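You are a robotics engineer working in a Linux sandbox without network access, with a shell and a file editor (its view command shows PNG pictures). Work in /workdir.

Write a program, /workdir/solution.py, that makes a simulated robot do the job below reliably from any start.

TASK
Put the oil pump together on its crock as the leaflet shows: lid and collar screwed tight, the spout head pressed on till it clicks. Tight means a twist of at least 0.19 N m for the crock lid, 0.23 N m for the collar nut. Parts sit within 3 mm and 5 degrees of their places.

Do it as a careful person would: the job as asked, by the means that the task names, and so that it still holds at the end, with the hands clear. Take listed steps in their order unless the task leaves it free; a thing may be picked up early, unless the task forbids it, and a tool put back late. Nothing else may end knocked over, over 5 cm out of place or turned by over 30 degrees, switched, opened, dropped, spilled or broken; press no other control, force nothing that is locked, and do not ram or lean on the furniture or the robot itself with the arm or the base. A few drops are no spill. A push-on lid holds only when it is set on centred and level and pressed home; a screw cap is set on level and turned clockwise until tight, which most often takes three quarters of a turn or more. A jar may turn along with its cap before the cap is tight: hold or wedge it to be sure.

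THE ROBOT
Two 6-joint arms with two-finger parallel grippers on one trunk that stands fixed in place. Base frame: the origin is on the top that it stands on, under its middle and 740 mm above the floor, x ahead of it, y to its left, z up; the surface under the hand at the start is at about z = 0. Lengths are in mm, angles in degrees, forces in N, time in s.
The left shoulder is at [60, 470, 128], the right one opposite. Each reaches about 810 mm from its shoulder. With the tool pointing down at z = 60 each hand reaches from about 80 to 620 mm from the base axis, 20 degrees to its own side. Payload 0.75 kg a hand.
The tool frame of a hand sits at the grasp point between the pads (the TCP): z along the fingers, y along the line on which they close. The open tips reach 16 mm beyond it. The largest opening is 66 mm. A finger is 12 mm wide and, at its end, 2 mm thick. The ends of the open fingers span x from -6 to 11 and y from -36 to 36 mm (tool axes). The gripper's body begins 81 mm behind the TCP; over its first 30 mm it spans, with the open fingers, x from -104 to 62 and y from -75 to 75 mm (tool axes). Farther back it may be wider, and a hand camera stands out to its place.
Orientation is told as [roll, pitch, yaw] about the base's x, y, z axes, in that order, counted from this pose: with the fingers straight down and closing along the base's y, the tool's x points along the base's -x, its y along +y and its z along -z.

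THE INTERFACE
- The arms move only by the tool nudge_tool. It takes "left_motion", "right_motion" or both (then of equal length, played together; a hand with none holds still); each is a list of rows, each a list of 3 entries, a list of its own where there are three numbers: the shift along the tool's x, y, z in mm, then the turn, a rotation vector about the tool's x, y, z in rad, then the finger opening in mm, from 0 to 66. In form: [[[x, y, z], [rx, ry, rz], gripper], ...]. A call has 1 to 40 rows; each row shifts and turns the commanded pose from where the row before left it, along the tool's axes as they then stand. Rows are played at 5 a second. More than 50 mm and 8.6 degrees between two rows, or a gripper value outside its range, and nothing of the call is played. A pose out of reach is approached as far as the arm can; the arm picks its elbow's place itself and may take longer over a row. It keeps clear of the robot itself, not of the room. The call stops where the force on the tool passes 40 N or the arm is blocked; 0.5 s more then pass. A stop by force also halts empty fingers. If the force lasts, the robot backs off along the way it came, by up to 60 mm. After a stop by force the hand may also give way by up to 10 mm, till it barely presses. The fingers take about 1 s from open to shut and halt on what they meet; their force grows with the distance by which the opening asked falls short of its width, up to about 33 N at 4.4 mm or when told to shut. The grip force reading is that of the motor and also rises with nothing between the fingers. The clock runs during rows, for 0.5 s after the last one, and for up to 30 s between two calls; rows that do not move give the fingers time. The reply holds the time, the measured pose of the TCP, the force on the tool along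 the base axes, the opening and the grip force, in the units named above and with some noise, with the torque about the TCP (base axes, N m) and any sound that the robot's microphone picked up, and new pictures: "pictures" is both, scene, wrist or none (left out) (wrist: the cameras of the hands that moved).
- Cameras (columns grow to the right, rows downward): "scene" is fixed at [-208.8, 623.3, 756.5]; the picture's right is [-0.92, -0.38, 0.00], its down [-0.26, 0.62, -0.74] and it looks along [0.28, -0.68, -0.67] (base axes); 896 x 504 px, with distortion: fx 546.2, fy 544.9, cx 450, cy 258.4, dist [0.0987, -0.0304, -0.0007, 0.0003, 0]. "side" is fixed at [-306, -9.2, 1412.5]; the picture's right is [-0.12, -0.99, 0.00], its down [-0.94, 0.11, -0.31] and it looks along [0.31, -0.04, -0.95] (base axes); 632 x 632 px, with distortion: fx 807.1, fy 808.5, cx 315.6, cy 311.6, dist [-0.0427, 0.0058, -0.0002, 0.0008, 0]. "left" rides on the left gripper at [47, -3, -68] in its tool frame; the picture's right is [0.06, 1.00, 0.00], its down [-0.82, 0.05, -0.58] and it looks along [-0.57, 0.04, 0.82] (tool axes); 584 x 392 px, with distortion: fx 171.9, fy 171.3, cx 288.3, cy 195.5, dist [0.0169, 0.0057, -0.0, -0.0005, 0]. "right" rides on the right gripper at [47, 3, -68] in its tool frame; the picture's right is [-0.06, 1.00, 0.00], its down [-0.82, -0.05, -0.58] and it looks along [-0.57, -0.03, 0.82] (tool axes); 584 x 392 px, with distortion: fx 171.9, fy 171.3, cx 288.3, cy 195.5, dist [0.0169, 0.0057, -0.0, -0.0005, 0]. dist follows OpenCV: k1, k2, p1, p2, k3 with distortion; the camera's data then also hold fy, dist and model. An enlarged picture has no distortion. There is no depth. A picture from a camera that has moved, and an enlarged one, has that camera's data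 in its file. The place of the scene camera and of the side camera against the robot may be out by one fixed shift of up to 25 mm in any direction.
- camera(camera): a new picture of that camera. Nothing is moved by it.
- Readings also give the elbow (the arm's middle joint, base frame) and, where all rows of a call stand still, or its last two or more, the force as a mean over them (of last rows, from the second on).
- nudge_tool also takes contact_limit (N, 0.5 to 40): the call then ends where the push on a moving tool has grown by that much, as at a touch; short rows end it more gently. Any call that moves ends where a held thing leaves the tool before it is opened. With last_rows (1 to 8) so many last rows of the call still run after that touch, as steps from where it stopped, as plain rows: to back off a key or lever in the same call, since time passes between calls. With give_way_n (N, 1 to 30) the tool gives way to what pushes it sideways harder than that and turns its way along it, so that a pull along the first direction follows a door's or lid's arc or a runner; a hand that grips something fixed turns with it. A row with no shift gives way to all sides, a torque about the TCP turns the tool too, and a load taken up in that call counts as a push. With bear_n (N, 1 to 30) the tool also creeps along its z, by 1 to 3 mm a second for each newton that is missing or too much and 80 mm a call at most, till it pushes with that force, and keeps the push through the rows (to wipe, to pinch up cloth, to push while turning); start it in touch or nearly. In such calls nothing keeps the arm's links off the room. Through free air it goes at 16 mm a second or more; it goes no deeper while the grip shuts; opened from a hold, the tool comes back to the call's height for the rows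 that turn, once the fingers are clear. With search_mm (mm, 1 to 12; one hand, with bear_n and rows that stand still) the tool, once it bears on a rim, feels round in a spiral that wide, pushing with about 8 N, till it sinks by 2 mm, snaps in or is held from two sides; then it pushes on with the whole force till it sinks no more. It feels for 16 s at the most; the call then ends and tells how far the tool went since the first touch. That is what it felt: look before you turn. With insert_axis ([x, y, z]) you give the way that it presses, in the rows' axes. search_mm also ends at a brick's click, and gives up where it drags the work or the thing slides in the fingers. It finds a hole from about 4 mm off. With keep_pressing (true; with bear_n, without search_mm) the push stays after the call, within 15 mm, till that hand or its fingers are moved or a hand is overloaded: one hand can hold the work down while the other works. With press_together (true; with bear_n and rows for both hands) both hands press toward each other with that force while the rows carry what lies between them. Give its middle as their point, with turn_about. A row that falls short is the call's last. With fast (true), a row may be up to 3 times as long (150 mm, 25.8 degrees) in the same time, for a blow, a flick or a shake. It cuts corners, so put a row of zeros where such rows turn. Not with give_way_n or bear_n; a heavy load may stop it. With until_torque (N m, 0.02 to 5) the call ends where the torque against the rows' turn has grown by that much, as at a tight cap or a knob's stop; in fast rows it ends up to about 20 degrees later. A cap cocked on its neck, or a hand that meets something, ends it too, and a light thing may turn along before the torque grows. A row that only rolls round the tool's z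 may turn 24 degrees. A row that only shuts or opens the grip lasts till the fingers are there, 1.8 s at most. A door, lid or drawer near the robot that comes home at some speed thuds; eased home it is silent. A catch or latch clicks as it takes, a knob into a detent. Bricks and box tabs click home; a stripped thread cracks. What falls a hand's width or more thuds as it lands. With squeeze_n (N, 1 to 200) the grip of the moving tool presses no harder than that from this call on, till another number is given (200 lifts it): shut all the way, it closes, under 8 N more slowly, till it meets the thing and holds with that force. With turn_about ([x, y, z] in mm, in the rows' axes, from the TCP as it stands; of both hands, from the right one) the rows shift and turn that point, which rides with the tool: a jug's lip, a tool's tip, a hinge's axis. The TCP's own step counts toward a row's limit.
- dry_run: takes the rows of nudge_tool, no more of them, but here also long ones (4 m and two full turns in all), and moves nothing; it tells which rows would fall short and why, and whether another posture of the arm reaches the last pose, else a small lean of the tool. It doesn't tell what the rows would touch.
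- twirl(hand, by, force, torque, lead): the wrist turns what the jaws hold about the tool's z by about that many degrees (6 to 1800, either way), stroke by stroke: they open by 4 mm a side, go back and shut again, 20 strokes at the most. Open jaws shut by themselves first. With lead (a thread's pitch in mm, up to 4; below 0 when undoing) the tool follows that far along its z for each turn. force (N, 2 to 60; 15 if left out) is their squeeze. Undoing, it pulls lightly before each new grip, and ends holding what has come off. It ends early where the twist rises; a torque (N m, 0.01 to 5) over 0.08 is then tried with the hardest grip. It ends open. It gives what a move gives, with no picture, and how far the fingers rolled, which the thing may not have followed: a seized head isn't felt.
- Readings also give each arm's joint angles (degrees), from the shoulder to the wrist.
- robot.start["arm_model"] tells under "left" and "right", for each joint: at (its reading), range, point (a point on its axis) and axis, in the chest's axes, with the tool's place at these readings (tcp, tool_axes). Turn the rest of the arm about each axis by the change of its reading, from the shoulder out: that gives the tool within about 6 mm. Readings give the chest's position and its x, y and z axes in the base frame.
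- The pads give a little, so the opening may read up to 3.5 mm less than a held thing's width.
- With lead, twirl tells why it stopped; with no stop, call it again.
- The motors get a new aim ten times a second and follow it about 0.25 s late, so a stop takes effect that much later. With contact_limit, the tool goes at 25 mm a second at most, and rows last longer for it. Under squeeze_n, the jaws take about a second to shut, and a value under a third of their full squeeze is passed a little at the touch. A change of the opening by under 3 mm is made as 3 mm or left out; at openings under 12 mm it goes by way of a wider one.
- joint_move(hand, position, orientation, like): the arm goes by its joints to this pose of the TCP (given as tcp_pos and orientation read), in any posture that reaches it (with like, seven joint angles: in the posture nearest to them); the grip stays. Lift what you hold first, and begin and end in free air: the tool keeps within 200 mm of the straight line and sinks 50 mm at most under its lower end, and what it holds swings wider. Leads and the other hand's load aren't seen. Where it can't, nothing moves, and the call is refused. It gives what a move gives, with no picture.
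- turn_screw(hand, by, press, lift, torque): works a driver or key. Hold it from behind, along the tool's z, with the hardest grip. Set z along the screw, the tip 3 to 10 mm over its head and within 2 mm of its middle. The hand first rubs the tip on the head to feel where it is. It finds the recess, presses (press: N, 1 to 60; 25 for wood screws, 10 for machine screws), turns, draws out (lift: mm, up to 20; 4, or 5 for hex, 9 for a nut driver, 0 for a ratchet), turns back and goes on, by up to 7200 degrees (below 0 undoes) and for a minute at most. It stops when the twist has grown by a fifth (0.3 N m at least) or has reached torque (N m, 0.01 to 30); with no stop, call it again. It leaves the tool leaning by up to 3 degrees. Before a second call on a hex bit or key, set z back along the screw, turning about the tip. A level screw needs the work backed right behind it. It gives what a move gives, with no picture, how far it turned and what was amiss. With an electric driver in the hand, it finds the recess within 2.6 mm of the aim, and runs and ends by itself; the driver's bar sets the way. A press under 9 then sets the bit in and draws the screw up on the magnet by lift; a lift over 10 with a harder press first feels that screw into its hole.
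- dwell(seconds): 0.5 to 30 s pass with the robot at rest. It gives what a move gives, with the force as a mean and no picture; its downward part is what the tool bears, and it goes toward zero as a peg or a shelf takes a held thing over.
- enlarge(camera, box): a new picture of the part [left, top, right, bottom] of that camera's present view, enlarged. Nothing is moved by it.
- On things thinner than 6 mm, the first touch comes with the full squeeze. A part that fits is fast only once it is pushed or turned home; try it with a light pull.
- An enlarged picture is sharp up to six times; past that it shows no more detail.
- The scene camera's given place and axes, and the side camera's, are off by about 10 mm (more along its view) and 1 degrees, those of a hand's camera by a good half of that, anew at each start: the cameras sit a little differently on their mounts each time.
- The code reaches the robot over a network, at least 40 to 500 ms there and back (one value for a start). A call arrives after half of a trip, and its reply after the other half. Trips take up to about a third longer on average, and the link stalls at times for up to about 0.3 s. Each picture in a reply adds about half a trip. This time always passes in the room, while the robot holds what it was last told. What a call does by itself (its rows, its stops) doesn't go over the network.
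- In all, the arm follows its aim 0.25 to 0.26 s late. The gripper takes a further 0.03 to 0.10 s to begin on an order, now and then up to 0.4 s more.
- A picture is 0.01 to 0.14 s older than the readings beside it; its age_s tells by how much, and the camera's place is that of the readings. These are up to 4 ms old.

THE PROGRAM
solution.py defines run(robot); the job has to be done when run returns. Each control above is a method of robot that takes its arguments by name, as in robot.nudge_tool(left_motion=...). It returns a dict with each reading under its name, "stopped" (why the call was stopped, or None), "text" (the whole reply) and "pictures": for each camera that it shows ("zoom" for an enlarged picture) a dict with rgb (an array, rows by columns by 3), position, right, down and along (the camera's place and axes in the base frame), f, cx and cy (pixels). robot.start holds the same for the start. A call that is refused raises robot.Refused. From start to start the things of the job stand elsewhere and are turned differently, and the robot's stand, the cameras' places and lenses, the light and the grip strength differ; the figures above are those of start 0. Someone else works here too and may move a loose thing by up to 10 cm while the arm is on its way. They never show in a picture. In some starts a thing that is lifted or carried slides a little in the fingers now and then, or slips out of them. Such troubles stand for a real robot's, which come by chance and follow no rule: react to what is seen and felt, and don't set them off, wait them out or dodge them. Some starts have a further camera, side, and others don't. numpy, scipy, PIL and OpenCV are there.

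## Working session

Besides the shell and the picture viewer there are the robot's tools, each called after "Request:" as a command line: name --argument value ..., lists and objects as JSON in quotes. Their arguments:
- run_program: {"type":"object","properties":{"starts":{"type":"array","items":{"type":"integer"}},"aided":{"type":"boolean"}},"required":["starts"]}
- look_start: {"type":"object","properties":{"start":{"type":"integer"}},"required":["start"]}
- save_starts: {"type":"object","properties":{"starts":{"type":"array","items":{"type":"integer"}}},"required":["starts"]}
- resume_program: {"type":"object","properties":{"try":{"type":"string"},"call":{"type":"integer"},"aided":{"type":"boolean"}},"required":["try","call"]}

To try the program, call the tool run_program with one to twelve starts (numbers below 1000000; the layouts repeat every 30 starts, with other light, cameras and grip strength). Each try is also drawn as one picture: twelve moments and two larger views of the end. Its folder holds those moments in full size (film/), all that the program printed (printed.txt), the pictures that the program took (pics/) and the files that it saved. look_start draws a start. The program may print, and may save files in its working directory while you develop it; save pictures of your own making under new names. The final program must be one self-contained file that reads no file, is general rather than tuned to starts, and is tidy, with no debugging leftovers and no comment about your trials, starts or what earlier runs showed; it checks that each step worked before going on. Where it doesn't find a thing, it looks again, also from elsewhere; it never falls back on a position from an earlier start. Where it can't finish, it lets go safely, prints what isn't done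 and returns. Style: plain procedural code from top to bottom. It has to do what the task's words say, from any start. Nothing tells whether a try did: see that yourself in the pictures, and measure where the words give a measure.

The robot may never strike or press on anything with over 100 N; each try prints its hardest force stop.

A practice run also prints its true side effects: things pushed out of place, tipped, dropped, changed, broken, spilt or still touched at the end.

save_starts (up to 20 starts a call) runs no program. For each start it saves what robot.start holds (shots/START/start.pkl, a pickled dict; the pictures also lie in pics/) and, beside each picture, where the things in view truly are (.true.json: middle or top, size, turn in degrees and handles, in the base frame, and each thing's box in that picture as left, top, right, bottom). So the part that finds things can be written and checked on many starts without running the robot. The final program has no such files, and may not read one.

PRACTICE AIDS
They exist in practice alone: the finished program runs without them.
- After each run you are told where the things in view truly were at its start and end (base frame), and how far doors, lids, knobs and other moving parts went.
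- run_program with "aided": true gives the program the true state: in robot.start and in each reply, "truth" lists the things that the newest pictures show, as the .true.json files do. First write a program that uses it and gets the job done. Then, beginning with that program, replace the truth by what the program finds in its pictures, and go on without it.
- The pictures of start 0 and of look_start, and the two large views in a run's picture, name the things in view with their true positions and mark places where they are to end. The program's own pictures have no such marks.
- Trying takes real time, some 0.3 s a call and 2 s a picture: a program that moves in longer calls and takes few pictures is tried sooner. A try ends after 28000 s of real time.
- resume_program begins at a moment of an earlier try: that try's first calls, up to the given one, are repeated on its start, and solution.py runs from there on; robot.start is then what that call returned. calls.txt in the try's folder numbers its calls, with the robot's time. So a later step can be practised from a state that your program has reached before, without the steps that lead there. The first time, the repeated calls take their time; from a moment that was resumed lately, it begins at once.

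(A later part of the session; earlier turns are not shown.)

View /workdir/v/a.png

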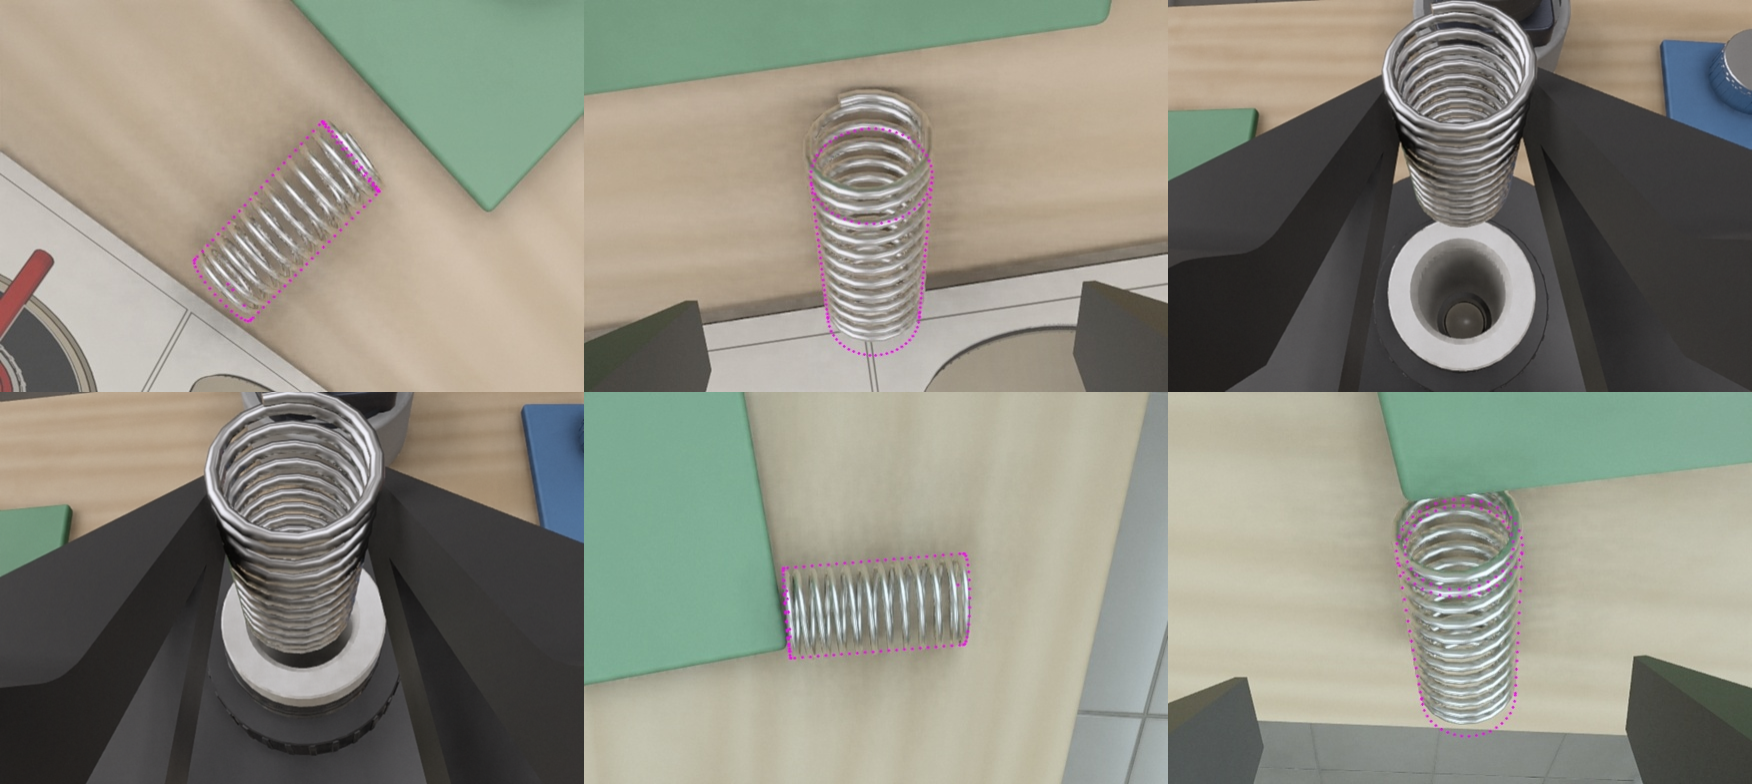

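```bash
cd /workdir && wc -l src/*.py && cat src/a_geo.py src/b_view.py src/c_shapes.py
```

```text
  158 src/a_geo.py
  301 src/b_view.py
  119 src/c_shapes.py
   77 src/d_calib.py
  158 src/d_find.py
  196 src/e_move.py
  124 src/f_look.py
  173 src/g_plan.py
   85 src/h_job.py
  115 src/i_stack.py
  238 src/j_build.py
 1744 total
import re

import cv2
import numpy as np
from scipy.spatial.transform import Rotation

UP = np.array([0.0, 0.0, 1.0])
SIDE = {"left": 1, "right": -1}
OTHER = {"left": "right", "right": "left"}


class Mishap(Exception):
    """A step that did not work."""


# ---------------------------------------------------------------- geometry

def unit(v):
    return np.asarray(v, float) / (np.linalg.norm(v, axis=-1, keepdims=True) + 1e-12)


def angle(a, b):
    return np.degrees(np.arccos(np.clip(unit(a) @ unit(b), -1, 1)))


def heading(degrees):
    return np.array([np.cos(np.radians(degrees)), np.sin(np.radians(degrees)), 0.0])


def bearing(v):
    return np.degrees(np.arctan2(v[1], v[0]))


def wrap(degrees):
    return (degrees + 180) % 360 - 180


def frame(position=(0, 0, 0), rotation=None):
    pose = np.eye(4)
    pose[:3, 3] = position
    if rotation is not None:
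        pose[:3, :3] = rotation
    return pose


def turn(vector):
    """The rotation matrix of a rotation vector in degrees."""
    return cv2.Rodrigues(np.radians(np.asarray(vector, float)))[0]


def turn_of(rotation):
    return np.degrees(Rotation.from_matrix(rotation).as_rotvec())


def turn_onto(a, b):
    """The shortest rotation that takes direction a to direction b."""
    return turn(unit(np.cross(a, b)) * angle(a, b))


def step(six):
    """A pose from a rotation vector and a shift."""
    return frame(six[3:6], turn(six[:3]))


def step_of(pose):
    return np.r_[turn_of(pose[:3, :3]), pose[:3, 3]]


def inverse(pose):
    return frame(-pose[:3, :3].T @ pose[:3, 3], pose[:3, :3].T)


def carry(pose, points):
    return np.asarray(points, float) @ pose[:3, :3].T + pose[:3, 3]


def shifted(pose, shift):
    return frame(shift) @ pose


def pointing(z, x):
    """Axes with the given z, and with x as near to the given one as can be."""
    z = unit(z)
    y = unit(np.cross(z, x))
    return np.c_[np.cross(y, z), y, z]


def tool_down(position, yaw, lean=0.0):
    """A tool pose with the fingers down, turned by yaw; lean tips them toward the camera's side."""
    return frame(position, turn([0, 0, yaw]) @ turn([0, 180 + lean, 0]))


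# ---------------------------------------------------------------- arm kinematics

def make_arm(start, hand):
    """The state of one arm: its geometry, its calibration and what it was last told."""
    model = start["arm_model"][hand]
    points = np.array(model["point"], float)
    upper, fore = points[3] - points[1], points[5] - points[3]
    picture = start["pictures"][hand]
    arm = {"name": hand, "side": SIDE[hand], "grip": 66.0, "load": None, "cast": np.zeros(3, np.float32),
           "shoulder": points[1] + start["chest position"],
           "links": np.linalg.norm([upper, fore, model["tcp"] - points[5]], axis=1),
           "crook": angle(upper, UP) * np.sign(upper[:2] @ fore[:2]) - model["at"][1],
           "limits": np.array(model["range"], float)[[0, 1, 3, 4, 5, 6]],
           "lag": np.zeros(6), "offsets": np.zeros(6), "mount_error": np.zeros(6), "bias": np.zeros(3)}
    arm["lens"] = {"focal": picture["f"], "centre": np.array([picture["cx"], picture["cy"]]), "dist": None,
                   "size": np.array(picture["rgb"].shape[1::-1])}
    note_readings(arm, start)
    camera = camera_pose(picture)
    arm["mount"] = frame([47.2, -2.85 * SIDE[hand], -68.1], arm["read"][:3, :3].T @ camera[:3, :3])
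    arm["bias"] = arm["read"][:3, 3] - (camera @ inverse(arm["mount"]))[:3, 3]
    note_readings(arm, start)
    return arm


def note_readings(arm, reply):
    hand = arm["name"]
    rotation = Rotation.from_euler("xyz", reply[hand + "_orientation"], degrees=True).as_matrix()
    arm["read"] = frame(reply[hand + "_tcp_pos"] - arm["bias"], rotation @ turn([0, 180, 0]))
    arm["joints"] = joints_for(arm, arm["read"], np.array(reply[hand + "_joint angles"])[[0, 1, 3, 4, 5, 6]])
    arm["width"] = reply[hand + "_gripper_width"]
    arm["force"] = np.array(reply[hand + "_force"], float)


def arm_points(arm, joints):
    """The elbow, the wrist and the tool's pose at these joint angles."""
    mirror = -arm["side"]
    upper, fore, hand = arm["links"]
    base = turn([0, 0, mirror * joints[0]])
    forearm = base @ turn([0, joints[1] + joints[2], 0])
    elbow = arm["shoulder"] + upper * (base @ turn([0, joints[1] + arm["crook"], 0]))[:, 2]
    wrist = elbow + fore * forearm[:, 2]
    tool = forearm @ turn([0, 0, mirror * joints[3]]) @ turn([0, joints[4], 0]) @ turn([0, 0, mirror * joints[5]])
    return elbow, wrist, frame(wrist + hand * tool[:, 2], tool)


def joints_for(arm, pose, near=None):
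    """The joint angles for a tool pose, with the wrist bent down unless near says otherwise."""
    mirror = -arm["side"]
    upper, fore, hand = arm["links"]
    wrist = pose[:3, 3] - hand * pose[:3, 2] - arm["shoulder"]
    reach = np.linalg.norm(wrist)
    corner = np.degrees(np.arccos(np.clip([(upper ** 2 + reach ** 2 - fore ** 2) / (2 * upper * reach),
                                           (reach ** 2 - upper ** 2 - fore ** 2) / (2 * upper * fore)], -1, 1)))
    lift = angle(wrist, UP) - corner[0] - arm["crook"]
    bend = corner[1] + arm["crook"]
    rest = (turn([0, 0, bearing(wrist)]) @ turn([0, lift + bend, 0])).T @ pose[:3, :3]
    joints = np.array([mirror * bearing(wrist), lift, bend, mirror * bearing(rest[:, 2]), angle(rest[:, 2], UP),
                       mirror * bearing([-rest[2, 0], rest[2, 1]])])
    if near is not None and abs(wrap(joints[3] - near[3])) > 90:
        joints[3:] = wrap(joints[3] + 180), -joints[4], wrap(joints[5] + 180)
    return joints


def true_tool(arm, joints=None):
    """Where the tool truly is at these readings of the joints."""
    return arm_points(arm, (arm["joints"] if joints is None else joints) + arm["offsets"])[2]


# ---------------------------------------------------------------- pictures

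def camera_pose(picture):
    return frame(picture["position"], pointing(picture["along"], picture["right"]))


def make_view(picture, arm=None):
    """A picture with its lens and, from a hand's camera, the arm's state when it was taken."""
    view = {"rgb": picture["rgb"], "given": camera_pose(picture), "maps": {},
            "focal": np.array([picture["f"], picture.get("fy", picture["f"])], float),
            "centre": np.array([picture["cx"], picture["cy"]], float), "dist": picture.get("dist"),
            "arm": arm, "width": None, "slack": np.zeros(6)}
    if arm is not None:
        view["joints"] = joints_for(arm, view["given"] @ inverse(arm["mount"]), arm["joints"])
        view["width"] = arm["width"]
    return view


def camera_on_tool(arm):
    return arm["mount"] @ step(arm["mount_error"])


def eye_pose(view):
    """The calibrated pose of a view's camera."""
    if view["arm"] is None:
        return view["given"] @ step(view["slack"])
    return true_tool(view["arm"], view["joints"] + view["slack"]) @ camera_on_tool(view["arm"])


def project(view, points):
    """The pixels of points that are given in the camera's frame."""
    xy = points[..., :2] / np.maximum(points[..., 2:], 1.0)
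    if view["dist"] is not None:
        k1, k2, p1, p2, k3 = view["dist"]
        x, y = xy[..., 0], xy[..., 1]
        r2 = np.minimum(x * x + y * y, 2.0 if view["arm"] is None else 5.0)
        xy = xy * (1 + r2 * (k1 + r2 * (k2 + r2 * k3)))[..., None] + np.stack(
            [2 * p1 * x * y + p2 * (r2 + 2 * x * x), p1 * (r2 + 2 * y * y) + 2 * p2 * x * y], -1)
    return xy * view["focal"] + view["centre"]


def blurred(image, blur):
    return cv2.GaussianBlur(image, (0, 0), blur) if blur else image


def ramp(values, low, high):
    return np.clip((values - low) / (high - low), 0, 1).astype(np.float32)


def free_map(view):
    """1 where the picture shows the room, 0 where the hand's own fingers are."""
    free = np.ones(view["rgb"].shape[:2], np.uint8)
    if view["width"] is not None:
        tool = inverse(camera_on_tool(view["arm"]))
        for sign in (-1, 1):
            corners = (FINGER + [0, view["width"] / 2, 0]) * [1, sign, 1]
            pixels = project(dict(view, dist=None), carry(tool, corners))
            cv2.fillConvexPoly(free, cv2.convexHull(np.clip(pixels, -9000, 9000).astype(np.int32)), 0)
    return cv2.erode(free, np.ones((7, 7)), borderValue=0).astype(np.float32)


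def log_map(view):
    return np.log(np.arange(15, 271, dtype=np.float32))[view["rgb"]]


def colour_map(view, kind):
    """How much each pixel looks like the given kind of surface, from 0 to 1."""
    red, green, blue = cv2.split(blurred(log_map(view), 0.8) - view["arm"]["cast"])
    if kind == "green":
        return ramp(green - red, -0.15, 0.3) * ramp(green - blue, -0.05, 0.1)
    if kind == "blue":
        return ramp(blue - red, -0.25, 0.45) * ramp(blue - green, -0.15, 0.05)
    if kind == "red":
        return ramp(red - green, 0.35, 0.7)
    if kind == "grey":
        return ramp(np.abs(red - blue) + np.abs(2 * green - red - blue), 0.32, 0.08)
    return (np.float32(5.6) - np.maximum(np.maximum(red, green), blue)) / 2


def grain_map(view):
    """The direction and the strength of the edge at each pixel, as the three entries of a tensor."""
    dx, dy = (cv2.Sobel(blurred(log_map(view), 0.8), -1, *order) / 8 for order in ((1, 0), (0, 1)))
    tensor = np.stack([dx * dx, dx * dy, dy * dy], -1).sum(2)
    return tensor * (free_map(view) / (tensor[..., 0] + tensor[..., 2] + 0.05 ** 2))[..., None]


def sample(view, kind, pixels, blur=0.0):
    """A map of a picture at these pixels, zero outside it; the last map of each kind is kept, in 16 bits."""
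    if view["maps"].get(kind, [None])[0] != blur:
        maker = {"free": free_map, "log": log_map, "grain": grain_map}.get(kind)
        view["maps"][kind] = blur, np.int16(4096 * blurred(maker(view) if maker else colour_map(view, kind), blur))
    image, count = view["maps"][kind][1], pixels.size // 2
    grid = np.pad(np.float32(np.clip(pixels, -9, 9999)).reshape(-1, 2), ((0, 256 - count % 256), (0, 0)))
    values = cv2.remap(image, grid.reshape(-1, 256, 2), None, cv2.INTER_LINEAR).reshape(len(grid), -1)
    return values[:count].reshape(pixels.shape[:-1] + image.shape[2:]) / np.float32(4096)


# ---------------------------------------------------------------- outlines of the things

def lathe(profile, faint=()):
    """A solid of revolution from its section (radius, height); the circles in faint show no edge."""
    profile = np.array(profile, float)
    inside = np.zeros((int(profile[:, 1].max() * 4) + 9, int(profile[:, 0].max() * 4) + 5), np.uint8)
    cv2.fillPoly(inside, [np.round((profile + [0, 1]) * 64).astype(np.int32)], 1, shift=4)
    inside = cv2.erode(inside, np.ones((3, 3), np.uint8), borderType=cv2.BORDER_REPLICATE) > 0
    drums = [(max(r0, r1), z0, z1) for (r0, z0), (r1, z1) in zip(profile, profile[1:]) if z1 > z0]
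    return {"kind": "lathe", "profile": profile, "faint": faint, "inside": inside, "drums": drums, "cue": "log",
            "bounds": profile.max(0), "size": float(np.hypot(2 * profile[:, 0].max(), profile[:, 1].max()))}


def hidden_by(shape, points, eye):
    """Which points lie behind or in a solid of revolution; all in the solid's frame."""
    way = unit(eye - points)
    nearest = np.maximum(-((points - [0, 0, shape["profile"][:, 1].max() / 2]) * way).sum(1) - shape["size"] / 2, 0)
    distance = nearest[:, None] + np.r_[np.arange(0.8, 6, 0.8), np.arange(6, shape["size"], 2.0)]
    ray = points[:, None] + way[:, None] * distance[..., None]
    rows, columns = shape["inside"].shape
    row = np.clip((ray[..., 2] * 4 + 4.5).astype(int), 0, rows - 1)
    column = np.clip((np.hypot(ray[..., 0], ray[..., 1]) * 4 + 0.5).astype(int), 0, columns - 1)
    return shape["inside"][row, column].any(1)


def lathe_outline(shape, eye, gap):
    """The circles and the flanks of a solid of revolution that can be seen from the eye."""
    profile, points, tangents = shape["profile"], [], []
    for index, (radius, height) in enumerate(profile):
        if radius > 0 and index not in shape["faint"]:
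            around = np.linspace(0, 2 * np.pi, max(16, int(2 * np.pi * radius / gap)), endpoint=False)
            points.append(np.c_[radius * np.cos(around), radius * np.sin(around), height + 0 * around])
            tangents.append(np.c_[-np.sin(around), np.cos(around), 0 * around])
    for (r0, z0), (r1, z1) in zip(profile[:-1], profile[1:]):
        if z1 - z0 < 2:
            continue
        cosine = (r0 + (r1 - r0) / (z1 - z0) * (eye[2] - z0)) / (np.hypot(eye[0], eye[1]) + 1e-6)
        if abs(cosine) < 1:
            count = max(1, int((z1 - z0) / gap * np.hypot(*unit(eye - [0, 0, z0])[:2])))
            for sign in (-1, 1):
                out = heading(bearing(eye) + sign * np.degrees(np.arccos(cosine)))
                along = (r1 - r0) * out + (z1 - z0) * UP
                points.append(r0 * out + z0 * UP + np.outer((np.arange(count) + 0.5) / count, along))
                tangents.append(np.tile(unit(along), (count, 1)))
    points, tangents = np.vstack(points), np.vstack(tangents)
    seen = ~hidden_by(shape, points, eye)
    return points[seen], tangents[seen]


def board_outline(shape, eye, gap):
    """A board's outline against the table, counterclockwise; its edges are rounded."""
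    points, tangents = [], []
    for index in range(4):
        out, along = heading(90 * index), heading(90 * index + 90)
        half, length = shape["half"][index % 2] - BOARD_ROUNDING, shape["half"][1 - index % 2] - 6
        height = BOARD_ROUNDING if eye @ out > half else BOARD_TOP - BOARD_ROUNDING
        middle = half * out + height * UP
        middle = middle + BOARD_ROUNDING * unit(np.cross(along, eye - middle))
        steps = np.arange(-length, length, 2 * gap)
        points.append(middle + np.outer(steps, along))
        tangents.append(np.tile(along, (len(steps), 1)))
    return np.vstack(points), np.vstack(tangents)


def along_lines(lines, gap):
    """Points and directions along straight lines, each given by its two ends."""
    counts = [max(1, int(np.linalg.norm(end - begin) / gap)) for begin, end in lines]
    return (np.vstack([begin + np.outer((np.arange(n) + 0.5) / n, end - begin) for (begin, end), n in zip(lines, counts)]),
            np.vstack([np.tile(unit(end - begin), (n, 1)) for (begin, end), n in zip(lines, counts)]))


def finger_outline(shape, gap):
    """The edges of both fingers that the hand's camera sees against the room, counterclockwise."""
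    corners = FINGER + [0, shape["width"] / 2, 0]
    chain = np.array([0.6 * corners[2] + 0.4 * corners[6], corners[2], corners[0], corners[1],
                      0.6 * corners[1] + 0.4 * corners[5]])
    mirrored = chain[::-1] * [1, -1, 1]
    return along_lines(list(zip(chain[:-1], chain[1:])) + list(zip(mirrored[:-1], mirrored[1:])), gap)


def leaflet_outline(shape, gap):
    """The foot of the leaflet's face and the lower part of its sides."""
    left, right = np.array([[0, shape["half"], 0], [0, -shape["half"], 0.0]])
    return along_lines([(left + 0.4 * shape["rise"], left), (left, right), (right, right + 0.4 * shape["rise"])], gap)


def ball_outline(shape, eye, gap):
    """The rim of a disc that faces the eye."""
    radius, height = shape["disc"]
    axes = pointing(eye - height * UP, [1, 0.1, 0])
    rim = np.array([heading(degrees) for degrees in range(0, 360, 12)])
    return height * UP + radius * rim @ axes.T, np.cross(UP, rim) @ axes.T


def tube_outline(shape, eye, gap):
    """The flanks of the spout's tube."""
    lines = []
    for begin, end in zip(shape["tube"][:-1], shape["tube"][1:]):
        aside = shape["bore"] * unit(np.cross(end - begin, eye - begin))
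        lines += [(begin + aside, end + aside), (end - aside, begin - aside)]
    points, tangents = along_lines(lines, gap)
    seen = ~hidden_by(shape, points, eye)
    return points[seen], tangents[seen]


def outline(shape, eye, gap):
    """Points on a thing's visible edges and the edges' directions, in the thing's frame."""
    if shape["kind"] == "board":
        return board_outline(shape, eye, gap)
    if shape["kind"] == "fingers":
        return finger_outline(shape, gap)
    if shape["kind"] == "leaflet":
        return leaflet_outline(shape, gap)
    if shape["kind"] == "ball":
        return ball_outline(shape, eye, gap)
    parts = [lathe_outline(shape, eye, gap)] + ([tube_outline(shape, eye, gap)] if "tube" in shape else [])
    return np.vstack([part[0] for part in parts]), np.vstack([part[1] for part in parts])


# ---------------------------------------------------------------- fitting outlines to pictures

def edge_profiles(view, shape, seen_at, reach, hiders=()):
    """The edge strength across a thing's outline, as far as reach (mm) to either side of it.

    The hiders are shapes that may be in front of it, with their poses in its frame."""
    eye = inverse(seen_at)[:3, 3]
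    pixel = np.linalg.norm(eye) / view["focal"][0]
    points, tangents = outline(shape, eye, max(1.0, 4 * pixel, reach / 3))
    local = carry(seen_at, points)
    pixels = project(view, local)
    keep = (local[:, 2] > 15) & (sample(view, "free", pixels) > 0.99)
    for other, other_at in hiders:
        keep[keep] = ~hidden_by(other, carry(inverse(other_at), points[keep]), carry(inverse(other_at), eye))
    if keep.sum() < 6:
        return None
    points, tangents, local, pixels = points[keep], tangents[keep], local[keep], pixels[keep]
    motion = np.stack([project(view, local + 0.1 * axis) - pixels for axis in seen_at[:3, :3].T], 1) * 10
    along = unit(np.einsum("nk,nkj->nj", tangents, motion))
    across = np.c_[-along[:, 1], along[:, 0]]
    pull = np.einsum("nkj,nj->nk", motion, across)
    scale = np.median(np.linalg.norm(pull, axis=1))
    spacing = max(0.5, max(reach * scale, 3.0) / 12)
    offsets = np.arange(-25, 26) * spacing
    blur = 0.8 * 2 ** np.round(np.log2(max(spacing, 1.0)))
    lines = pixels[:, None] + across[:, None] * offsets[:, None]
    values = sum(sample(view, shape["cue"], lines + shift * along[:, None], blur) for shift in (-1.7, 0, 1.7)) / 3
    change = values[:, 2:] - values[:, :-2]
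    strength = np.linalg.norm(change, axis=2) if change.ndim == 3 else np.maximum(-0.3 * change, 0)
    strength *= sample(view, "free", lines)[:, 1:-1] > 0.99
    before, peak, after = strength[:, :-2], strength[:, 1:-1], strength[:, 2:]
    is_peak = (peak > before) & (peak >= after) & (before > 0) & (after > 0)
    places = offsets[2:-2] + spacing * 0.5 * (before - after) / np.minimum(before - 2 * peak + after, -1e-9) * is_peak
    return {"jacobian": np.c_[np.radians(np.cross(points, pull)), pull], "places": places, "pixels": pixels,
            "worth": is_peak * peak ** 2 / (peak ** 2 + 0.035 ** 2), "spread": max(reach * scale, 1.2),
            "noise": max(0.5, 0.15 * scale, 0.2 * reach * scale), "points": points, "across": across}


def nearest_edges(edges, moved, spread):
    """For each outline point, the place and the weight of the edge that suits it best."""
    weights = edges["worth"] * np.exp(-0.5 * ((edges["places"] - moved[:, None]) / spread) ** 2)
    rows, best = np.arange(len(moved)), weights.argmax(1)
    return edges["places"][rows, best], weights[rows, best]


def fit_edges(pairs, place, deviations, reaches, values=None):
    """Finds the values with which the things' outlines lie on the pictures' edges.

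    pairs lists (view, shape, hiders), and place(values) gives each shape's pose in its view's
    camera. The values are drawn toward zero by their standard deviations. Returns the values
    and, for each pair, the share of the outline that found an edge and the count of its points."""
    deviations = np.asarray(deviations, float)
    values = np.zeros(len(deviations)) if values is None else values.copy()
    for reach in reaches:
        poses = place(values)
        back = [inverse(pose) for pose in poses]
        slopes = np.zeros((len(pairs), 6, len(values)))
        for index in range(len(values)):
            moved = np.array(back) @ np.array(place(values + 1e-3 * (np.arange(len(values)) == index)))
            slopes[:, :3, index] = np.degrees(moved[:, [2, 0, 1], [1, 2, 0]]) * 1e3
            slopes[:, 3:, index] = moved[:, :3, 3] * 1e3
        found = [edge_profiles(view, shape, pose, reach * shape.get("closeness", 1), hiders)
                 for (view, shape, hiders), pose in zip(pairs, poses)]
        change, support = np.zeros(len(values)), np.zeros((len(pairs), 2))
        for narrowing in (1.0, 0.85, 0.7, 0.6, 0.5, 0.5):
            matrix, vector = np.diag(deviations ** -2), -values / deviations ** 2
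            for index, (edges, slope) in enumerate(zip(found, slopes)):
                if edges is not None:
                    jacobian = edges["jacobian"]
                    places, weights = nearest_edges(edges, jacobian @ (slope @ change), edges["spread"] * narrowing)
                    support[index] = weights.mean(), len(weights)
                    weighted = jacobian.T * weights / edges["noise"] ** 2
                    matrix += slope.T @ (weighted @ jacobian) @ slope
                    vector += slope.T @ (weighted @ places)
            change = np.linalg.solve(matrix, vector)
        values += change
    place(values)
    return values, support


def share_found(support):
    """The share of all outline points of a fit that found an edge."""
    return support[:, 0] @ support[:, 1] / (support[:, 1].sum() + 5)


# ---------------------------------------------------------------- the things and the gripper

BOARD_TOP, BOARD_ROUNDING = 8.0, 1.5
FINGER = np.array([[8.5, 0, 16], [-1.4, 0, 16], [8.5, 1.56, 16], [-1.4, 1.56, 16],
                   [22.7, 0, -55], [-14, 0, -55], [22.7, 33.1, -55], [-14, 33.1, -55]])
SHAPES = {
    "blue": {"kind": "board", "half": (130, 100), "cue": "blue", "colour": (-0.25, 0.01, 0.24), "holders": []},
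    "green": {"kind": "board", "half": (120, 90), "cue": "green", "colour": (-0.15, 0.18, -0.03),
              "holders": [(-50, -40, 16.5, 20), (65, 45, 16.5, 18), (-50, 45, 11, 11.5), (65, -40, 20.5, 30)]},
    "leaflet": {"kind": "leaflet", "half": 210, "rise": np.array([134.0, 0, 265]), "depth": 193, "cue": "log",
                "bounds": (60, 0)},
    "crock": lathe([(0, 0), (54, 0), (54, 3), (58, 5), (58, 82), (55.2, 89.2), (45.8, 92.8), (46.2, 106), (44.2, 108),
                    (40, 108), (39, 89.5), (50, 80), (50, 10), (0, 10)], (1, 2, 11, 12)),
    "lid": lathe([(47, 0), (51, 0), (51.3, 14.4), (50.9, 17.5), (27.2, 18), (26.9, 33), (20.5, 32.5), (20.6, 44.9),
                  (19.6, 46), (17.4, 46), (17.7, 36), (17, 12), (47, 12)], (0, 11, 12)),
    "collar": lathe([(21, 0), (25.2, 0), (25.2, 22.5), (8.2, 22.5), (6.6, 20.7), (6.6, 18.7), (21, 18)], (6,)),
    "barrel": lathe([(0, 0), (12.6, 0), (15.6, 4), (15.6, 112.5), (20, 112.5), (20, 120), (13.7, 120), (12.4, 116),
                     (12.4, 10), (0, 10)], (8,)),
    "rod": lathe([(0, 0), (12, 0), (12, 14), (6, 14), (6, 92), (4.5, 95), (0, 95)], (1,)),
    "spring": lathe([(9.9, 1), (11.5, 1), (11.5, 51), (9.9, 51)], (0,)),
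    "ball": dict(lathe([(0, 0), (6.4, 2.6), (9, 9), (6.4, 15.4), (0, 18)]), kind="ball", cue="grey", disc=(6.5, 12)),
    "spout": dict(lathe([(0, 0), (17.7, 0), (17.7, 13.8), (22, 20), (22, 29), (18, 33), (0, 33)]),
                  tube=np.array([[22, 0, 24], [69.7, 0, 24], [79.4, 0, 9.2]]), bore=4.3),
}
# At rest, the ball's rim mirrors the table and only the grey disc inside it stands out; in the fingers its rim shows.
SHAPES["held ball"] = dict(SHAPES["ball"], cue="log", disc=(9, 9))

# The parts in the leaflet's order: the height at which each ends up, what it goes into or over, and how far it must
# have gone past the top of that before it is let go.
STEPS = {"lid": (94, "crock", 3.5), "barrel": (28, "lid", 8), "ball": (31, "barrel", -9), "spring": (52, "barrel", 7),
         "rod": (104, "barrel", 7), "collar": (131, "rod", 56), "spout": (185, "rod", 6)}
TWIST, PITCH = {"lid": 0.19, "collar": 0.23}, {"lid": 4, "collar": 3}
SQUEEZE = {"lid": 200, "barrel": 22, "ball": 12, "spring": 20, "rod": 25, "collar": 200, "spout": 200}
ON_BLUE, ON_GREEN = ("spout", "lid", "collar"), ("barrel", "rod", "spring", "ball")
INSIDE = ("ball", "spring")
SPOUT_YAW = 179
HOVER = 7

# The ways in which a thing may rest: its roll, its pitch, the height of its middle and the yaws worth trying.
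ALL_ROUND = range(0, 360, 10)
RESTS = {
    "leaflet": [(0, 0, 0, range(-30, 31, 2))],
    "crock": [(0, 0, 54, [0])],
    "lid": [(0, 0, 23, [0])],
    "lid on the crock": [(0, 0, 117, [0])],
    "collar": [(0, 0, 11, [0]), (0, 90, 25, range(0, 180, 10))],
    "ball": [(0, 0, 9, [0])],
    "barrel": [(0, 0, 60, [0]), (0, 88, 15, ALL_ROUND)],
    "rod": [(0, 0, 47.5, [0]), (0, 94, 9, ALL_ROUND)],
    "spring": [(0, 0, 25.5, [0]), (0, 90, 11.5, range(0, 180, 10))],
    "spout": [(0, 0, 16.5, ALL_ROUND), (80, 0, 20, ALL_ROUND), (-80, 0, 20, ALL_ROUND)],
}


def middle_of(name):
    return frame(SHAPES[name]["bounds"][1] / 2 * UP)


def centre_of(name, pose):
    return (pose @ middle_of(name))[:3, 3]


def top_of(name, pose):
    return carry(pose, SHAPES[name]["bounds"][1] * UP)


def is_lying(pose):
    return pose[2, 2] < 0.8


def end_for_end(name):
    return middle_of(name) @ step([180, 0, 0, 0, 0, 0]) @ inverse(middle_of(name))


def around(name, pose, margin=0):
    """Points that enclose a thing with a margin."""
    radius, height = SHAPES[name]["bounds"]
    ring = np.array([(radius + margin) * heading(degrees) for degrees in range(0, 360, 30)])
    return carry(pose, np.vstack([ring + z * UP for z in np.linspace(0, height, 5)] + [SHAPES[name].get("tube", ring)]))


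def off_drum(points, radius, bottom, top):
    """The distance of points from an upright cylinder; below zero inside it."""
    out = np.hypot(points[..., 0], points[..., 1]) - radius
    over = np.maximum(points[..., 2] - top, bottom - points[..., 2])
    return np.hypot(np.maximum(out, 0), np.maximum(over, 0)) + np.minimum(np.maximum(out, over), 0)


def off_line(points, begin, end):
    share = np.clip((points - begin) @ (end - begin) / np.sum((end - begin) ** 2), 0, 1)
    return np.linalg.norm(points - begin - share[..., None] * (end - begin), axis=-1)


def off_thing(points, name, pose):
    """The distance of points from a thing."""
    shape, local = SHAPES[name], carry(inverse(pose), points)
    x, y, z = np.moveaxis(local, -1, 0)
    if shape["kind"] == "board":
        gaps = [np.maximum(np.maximum(abs(x) - shape["half"][0], abs(y) - shape["half"][1]), z - BOARD_TOP)]
        gaps += [off_drum(local - [hx, hy, 0], radius, 0, top) for hx, hy, radius, top in shape["holders"]]
    elif shape["kind"] == "leaflet":
        front = local @ unit(np.cross(shape["rise"], [0, 1, 0]))
        gaps = [np.max([front, abs(y) - shape["half"], x - shape["depth"], z - shape["rise"][2]], 0)]
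    else:
        gaps = [off_drum(local, *drum) for drum in shape["drums"]]
    if "tube" in shape:
        gaps += [off_line(local, *ends) - shape["bore"] for ends in zip(shape["tube"], shape["tube"][1:])]
    return np.min(gaps, 0)


def off_robot(points, spread=0):
    """The distance of points from the camera mast and the arms' bases, these made wider by spread."""
    gaps = [off_drum(points, 50, 0, 60), off_line(points, np.zeros(3), np.array([-330.0, 0, 1200])) - 30]
    for side in (-1, 1):
        local = points - [60, 470 * side, 0]
        gaps += [off_drum(local, 100 + spread, 0, 42 + spread), off_drum(local, 52 + spread, 0, 120 + spread)]
    return np.min(gaps, 0)
```

```bash
cd /workdir && cat src/d_calib.py src/d_find.py
```

```text
# ---------------------------------------------------------------- calibration

BOARD_OF = {"left": "blue", "right": "green"}


def views_of(views, hand):
    return [view for view in views if view["arm"]["name"] == hand]


def rough_board(views, name):
    """The place on the table where a board's colour fills its rectangle best."""
    xs, ys = np.arange(-200, 600, 5.0), np.arange(-650, 650, 5.0)
    colour = table_map(views, name, xs, ys, BOARD_TOP).real
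    colour = (colour / (np.percentile(colour, 98) + 0.01) - 0.4).astype(np.float32)
    patch = np.stack(np.broadcast_arrays(np.arange(-165, 166, 5)[None], np.arange(-165, 166, 5)[:, None], 0), -1)
    best = (-np.inf, None)
    for yaw in range(-90, 90, 3):
        inside = (np.abs((patch @ turn([0, 0, yaw]))[..., :2]) < SHAPES[name]["half"]).all(-1)
        _, score, _, (column, row) = cv2.minMaxLoc(cv2.filter2D(colour, -1, np.float32(inside / inside.sum())))
        if score > best[0]:
            best = (score, frame([xs[column], ys[row], 0], turn([0, 0, yaw])))
    return best[1]


def finger_view(views):
    """The fingers against a plain ground: the brighter end of what each pixel showed in these views."""
    rgb = np.sort([view["rgb"] for view in views], axis=0)[int(0.7 * len(views))]
    shape = {"kind": "fingers", "cue": "dark", "width": np.mean([view["width"] for view in views])}
    return dict(views[0], rgb=rgb, maps={}, width=None), shape


def calibrate(world, views):
    """Finds each arm's joint offsets, its camera's seat and the boards from the survey's pictures."""
    arms = list(world["arms"].values())
    for arm in arms:
        arm["offsets"] = np.zeros(6)
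    fingers = [finger_view(views_of(views, arm["name"])) for arm in arms]
    for arm, (view, shape) in zip(arms, fingers):
        def place_camera(values):
            arm["mount_error"] = values
            return [inverse(camera_on_tool(arm))]
        fit_edges([(view, shape, ())], place_camera, [0.4] * 3 + [5] * 3, [12, 8, 5, 3, 2, 1, 0.5])
    for view in views:
        view["maps"] = {}
    boards = {name: rough_board(views_of(views, hand), name) for hand, name in BOARD_OF.items()}

    def place(values):
        for arm, part in zip(arms, values[6:30].reshape(2, 12)):
            arm["offsets"], arm["mount_error"] = part[:6], part[6:]
        for (name, pose), (yaw, x, y) in zip(boards.items(), values[:6].reshape(2, 3)):
            world["things"][name] = pose @ step([0, 0, yaw, x, y, 0])
        for view, slack in zip(views, values[30:].reshape(-1, 6)):
            view["slack"] = slack
        eyes = [inverse(eye_pose(view)) for view in views]
        return [eye @ world["things"][name] for eye in eyes for name in boards] + [inverse(camera_on_tool(arm)) for arm in arms]

    pairs = [(view, SHAPES[name], ()) for view in views for name in boards]
    pairs += [(view, dict(shape, closeness=0.1), ()) for view, shape in fingers]
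    deviations = np.r_[[5, 30, 30] * 2, [0.5, 0.7, 0.7, 2.5, 1.5, 2.5, 0.5, 0.5, 0.5, 5, 5, 5] * 2]
    values = np.r_[np.zeros(6), np.ravel([(np.zeros(6), arm["mount_error"]) for arm in arms])]
    values, _ = fit_edges(pairs, place, deviations, [35, 28, 20, 12, 8, 5, 3, 2], values)
    deviations = np.r_[deviations, [0.1, 0.1, 0.1, 0.2, 0.2, 0.2] * len(views)]
    _, support = fit_edges(pairs, place, deviations, [2, 1.5, 1, 0.7], np.r_[values, np.zeros(6 * len(views))])
    if share_found(support[:-2]) < 0.35:
        raise Mishap("the boards are not seen well enough to calibrate the arms")


def balance_colours(world, views):
    """Finds the colour cast of each hand's camera from the board on its side."""
    for hand, name in BOARD_OF.items():
        spots = carry(world["things"][name], [(x, y, BOARD_TOP) for x in range(-90, 91, 30) for y in range(-60, 61, 30)])
        colour = np.median(mean_over(views_of(views, hand), "log", spots), 0)
        world["arms"][hand]["cast"] = np.float32(colour - colour.mean() - SHAPES[name]["colour"])
    for view in views:
        view["maps"] = {}


# ---------------------------------------------------------------- finding things

CELL, STOREY = 2.0, 5.0


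def refit(views, parts, about, deviations, reaches, hiders=()):
    """Fits things, given as (name, pose), to these views as one body; gives its move and the share of edges found.

    The deviations are those of a turn and a shift of the frame about."""
    pairs, seen_at = [], []
    for view in views:
        eye = inverse(eye_pose(view))
        for name, pose in parts:
            others = [(SHAPES[other], inverse(pose) @ at) for other, at in [*parts, *hiders] if other != name]
            pairs.append((view, SHAPES[name], others))
            seen_at.append((eye @ about, inverse(about) @ pose))
    values, support = fit_edges(pairs, lambda values: [eye @ step(values) @ pose for eye, pose in seen_at], deviations, reaches)
    return about @ step(values) @ inverse(about), share_found(support)


def mean_over(views, kind, points):
    """The mean of a layer at these points of the room, over the views that show them."""
    total, count = 0, 0
    for view in views:
        local = carry(inverse(eye_pose(view)), points)
        pixels = project(view, local)
        seen = sample(view, "free", pixels) * (local[..., 2] > 20)
        if kind == "grain":
            uu, uv, vv = np.moveaxis(sample(view, kind, pixels, 1.3), -1, 0)
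            du, dv = (np.gradient(pixels[..., k], axis=1) + 1j * np.gradient(pixels[..., k], axis=0) for k in (0, 1))
            size = uu * abs(du) ** 2 + 2 * uv * (du * dv.conj()).real + vv * abs(dv) ** 2
            values = (uu * du * du + 2 * uv * du * dv + vv * dv * dv) / (size + 1e-6) * (uu + vv)
        else:
            values = sample(view, kind, pixels)
        total, count = total + seen.T * values.T, count + seen.T
    return (total / (count + (0.7 if kind == "grain" else 0.01))).T


def table_map(views, kind, xs, ys, height):
    """A map from above at this height. In that of the grain, an edge is a complex number of twice its angle."""
    return mean_over(views, kind, np.stack(np.broadcast_arrays(xs[None], ys[:, None], height), -1)).astype(np.complex64)


def pattern(name, pose):
    """What a thing shows from above, as points with weights: its edges, and its colour against the ground around it."""
    shape = SHAPES[name]
    local, tangents = outline(shape, carry(inverse(pose), pose[:3, 3] + 400 * UP), shape["bounds"][0] / 5)
    points, tangents = carry(pose, local), tangents @ pose[:3, :3].T
    turns = -(tangents[:, 0] - 1j * tangents[:, 1]) ** 2
    if shape["kind"] == "leaflet":
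        outward = np.cross(tangents, np.cross(pose[:3, :3] @ shape["rise"], pose[:3, 1]))
        inner, outer = points - 10 * unit(outward), points + 10 * unit(outward)
    else:
        ways = np.array([heading(degrees) for degrees in range(0, 360, 20)])
        corners = points[(points @ ways.T).argmax(0)] + 7 * ways
        outer = np.vstack([corners + share * (np.roll(corners, 1, 0) - corners) for share in (0, 0.33, 0.67)])
        axis = np.where(np.hypot(local[:, :1], local[:, 1:2]) < shape["bounds"][0] + 1, local * UP, local * [1, 0, 1])
        inner = carry(pose, 0.6 * local + 0.4 * axis)[::3]
    colour = "red" if name == "spout" else "grey"
    return [("grain", points, turns / abs(turns).sum()), (colour, inner, np.full(len(inner), 0.4 / len(inner))),
            (colour, outer, np.full(len(outer), -0.4 / len(outer)))]


def off_others(world, points, name):
    """The distance of points from the robot and from all things but the boards and the named one with what is on it."""
    own = world["stack"] if name in world["stack"] else [name]
    return np.min([off_robot(points)] + [off_thing(points, other, pose) for other, pose in world["things"].items()
                                         if other not in own and SHAPES[other]["kind"] != "board"], 0)


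def candidates(world, views, name, rest, near, reach, maps):
    """The two poses of one way of resting, within reach of a place on the table, that suit the views best."""
    roll, pitch, height, yaws = rest
    poses = [frame((ground + height) * UP, turn([0, 0, yaw]) @ turn([roll, pitch, 0])) @ inverse(middle_of(name))
             for yaw in yaws for ground in ([0] if name in ("leaflet", "crock") else [0, BOARD_TOP])]
    border, size = int((250 if name == "leaflet" else 100) / CELL), int(2 * reach / CELL)
    xs, ys = (near[k] - reach + CELL * np.arange(-border, size + border) for k in (0, 1))
    scores = np.zeros((len(poses), size, size), np.float32)
    for pose, score in zip(poses, scores):
        for kind, points, weights in pattern(name, pose):
            for (x, y, z), weight in zip(np.round(points / [CELL, CELL, STOREY]).astype(int), weights.astype(np.complex64)):
                if (kind, z, border) not in maps:
                    maps[kind, z, border] = table_map(views, kind, xs, ys, z * STOREY)
                score += (weight * maps[kind, z, border][border + y:, border + x:][:size, :size]).real
    places = np.stack(np.broadcast_arrays(xs[None, border:-border], ys[border:-border, None], 0), -1)
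    best = scores.max(0) - (off_others(world, places + height * UP, name) < 5) - remoteness(places, near)
    for _ in range(2):
        column, line = cv2.minMaxLoc(best)[3]
        cv2.circle(best, (column, line), 9, -9, -1)
        yield shifted(poses[scores[:, line, column].argmax()], places[line, column])


def remoteness(points, near):
    """What counts against a find that lies far from where the thing was looked for."""
    return np.maximum(np.linalg.norm((points - near)[..., :2], axis=-1) - 150, 0) / 1000


def ground_under(world, point):
    """The height of what a thing stands on at this place."""
    on_board = min(off_thing(np.r_[point[:2], 0], name, world["things"][name]) for name in BOARD_OF.values()) < 4.5
    return BOARD_TOP if on_board else 0.0


def sunk(world, name, pose):
    """How far a thing reaches into the table or a board; below zero if it floats."""
    points = carry(pose, [radius * heading(degrees) + height * UP
                          for radius, height in SHAPES[name]["profile"] for degrees in range(0, 360, 20)])
    return -np.min([points[:, 2]] + [off_thing(points, board, world["things"][board]) for board in BOARD_OF.values()])


def fit_coil(world, view, pose):
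    """Fits a lying spring by the close-set glints of its turns, as its flanks only mirror the table."""
    near, steps, radius = centre_of("spring", pose), np.arange(-60, 60.1, 0.5), SHAPES["spring"]["bounds"][0]
    grid = np.stack(np.broadcast_arrays(near[0] + steps[None], near[1] + steps[:, None], ground_under(world, near) + radius), -1)
    coil = mean_over([view], "log", grid)[..., 2].astype(np.float32)
    for operation, size in ((cv2.MORPH_TOPHAT, 7), (cv2.MORPH_CLOSE, 11), (cv2.MORPH_OPEN, 15)):
        coil = cv2.morphologyEx(coil, operation, cv2.getStructuringElement(cv2.MORPH_ELLIPSE, (size, size)))
    coil = ramp(coil, 0.1, 0.3)
    weights = 1e-9 + coil * (np.linalg.norm(grid - grid.reshape(-1, 3)[blurred(coil, 20).argmax()], axis=-1) < 42)
    centre = np.average(grid.reshape(-1, 3), 0, weights.ravel())
    axis = np.linalg.eigh(np.cov(grid.reshape(-1, 3).T, aweights=weights.ravel()))[1][:, -1]
    yaw = bearing(axis) + 180 * (axis @ pose[:3, 2] < 0)
    beyond = (np.abs(((grid - centre) @ turn([0, 0, yaw]))[..., :2]) - [26, 8]).max(-1)
    stations = np.linspace(-19, 19, 11)
    grounds = np.array([ground_under(world, centre + station * heading(yaw)) for station in stations])
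    level, slope = min(((grounds - slope * stations).max() + abs(slope), slope) for slope in np.linspace(-0.3, 0.3, 13))
    pose = frame(np.r_[centre[:2], level + radius], pointing(heading(yaw) + slope * UP, UP))
    return 0.12 + coil[beyond < 0].mean() - coil[abs(beyond - 5) < 5].mean(), pose @ inverse(middle_of("spring"))


def fit_resting(world, views, name, pose, reaches):
    """Fits a thing that rests somewhere; gives a score and its pose. One that can only be level is held to the ground."""
    if name == "leaflet":
        deviations = [0.01, 0.01, 3, 8, 8, 1]
    elif name == "spring" and is_lying(pose):
        deviations, centre = [0.01, 0.01, 4, 5, 5, 0.1], centre_of(name, pose)
        centre[2] = ground_under(world, centre) + SHAPES[name]["bounds"][0]
        pose = frame(centre, pointing(pose[:3, 2] * [1, 1, 0], UP)) @ inverse(middle_of(name))
    elif name in ("lid", "collar", "spout") or is_lying(pose):
        deviations = [4, 4, 4, 5, 5, 2]
    else:
        deviations = [0.01, 0.01, 0.01, 5, 5, 0.1]
        pose = frame(np.r_[pose[:2, 3], 0 if name == "crock" else ground_under(world, pose[:3, 3])])
    change, support = refit(views, [(name, pose)], frame(centre_of(name, pose)), deviations, reaches)
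    pose = change @ pose
    contrast = sum(mean_over(views, kind, points) @ weights for kind, points, weights in pattern(name, pose)[1:])
    return support + contrast, pose


def search(world, views, name, near, reach, maps):
    """The poses that a thing may have within reach of a place on the table, the likeliest first."""
    rests = RESTS["lid on the crock" if name == "lid" and name in world["stack"] else name]
    found = [fit_resting(world, views, name, pose, [8, 6, 6, 4, 4, 3, 2, 1.5])
             for rest in rests for pose in candidates(world, views, name, rest, near, reach, maps)]
    found.sort(key=lambda entry: remoteness(entry[1][:3, 3], near) - entry[0])
    return [pose for _, pose in found]
```

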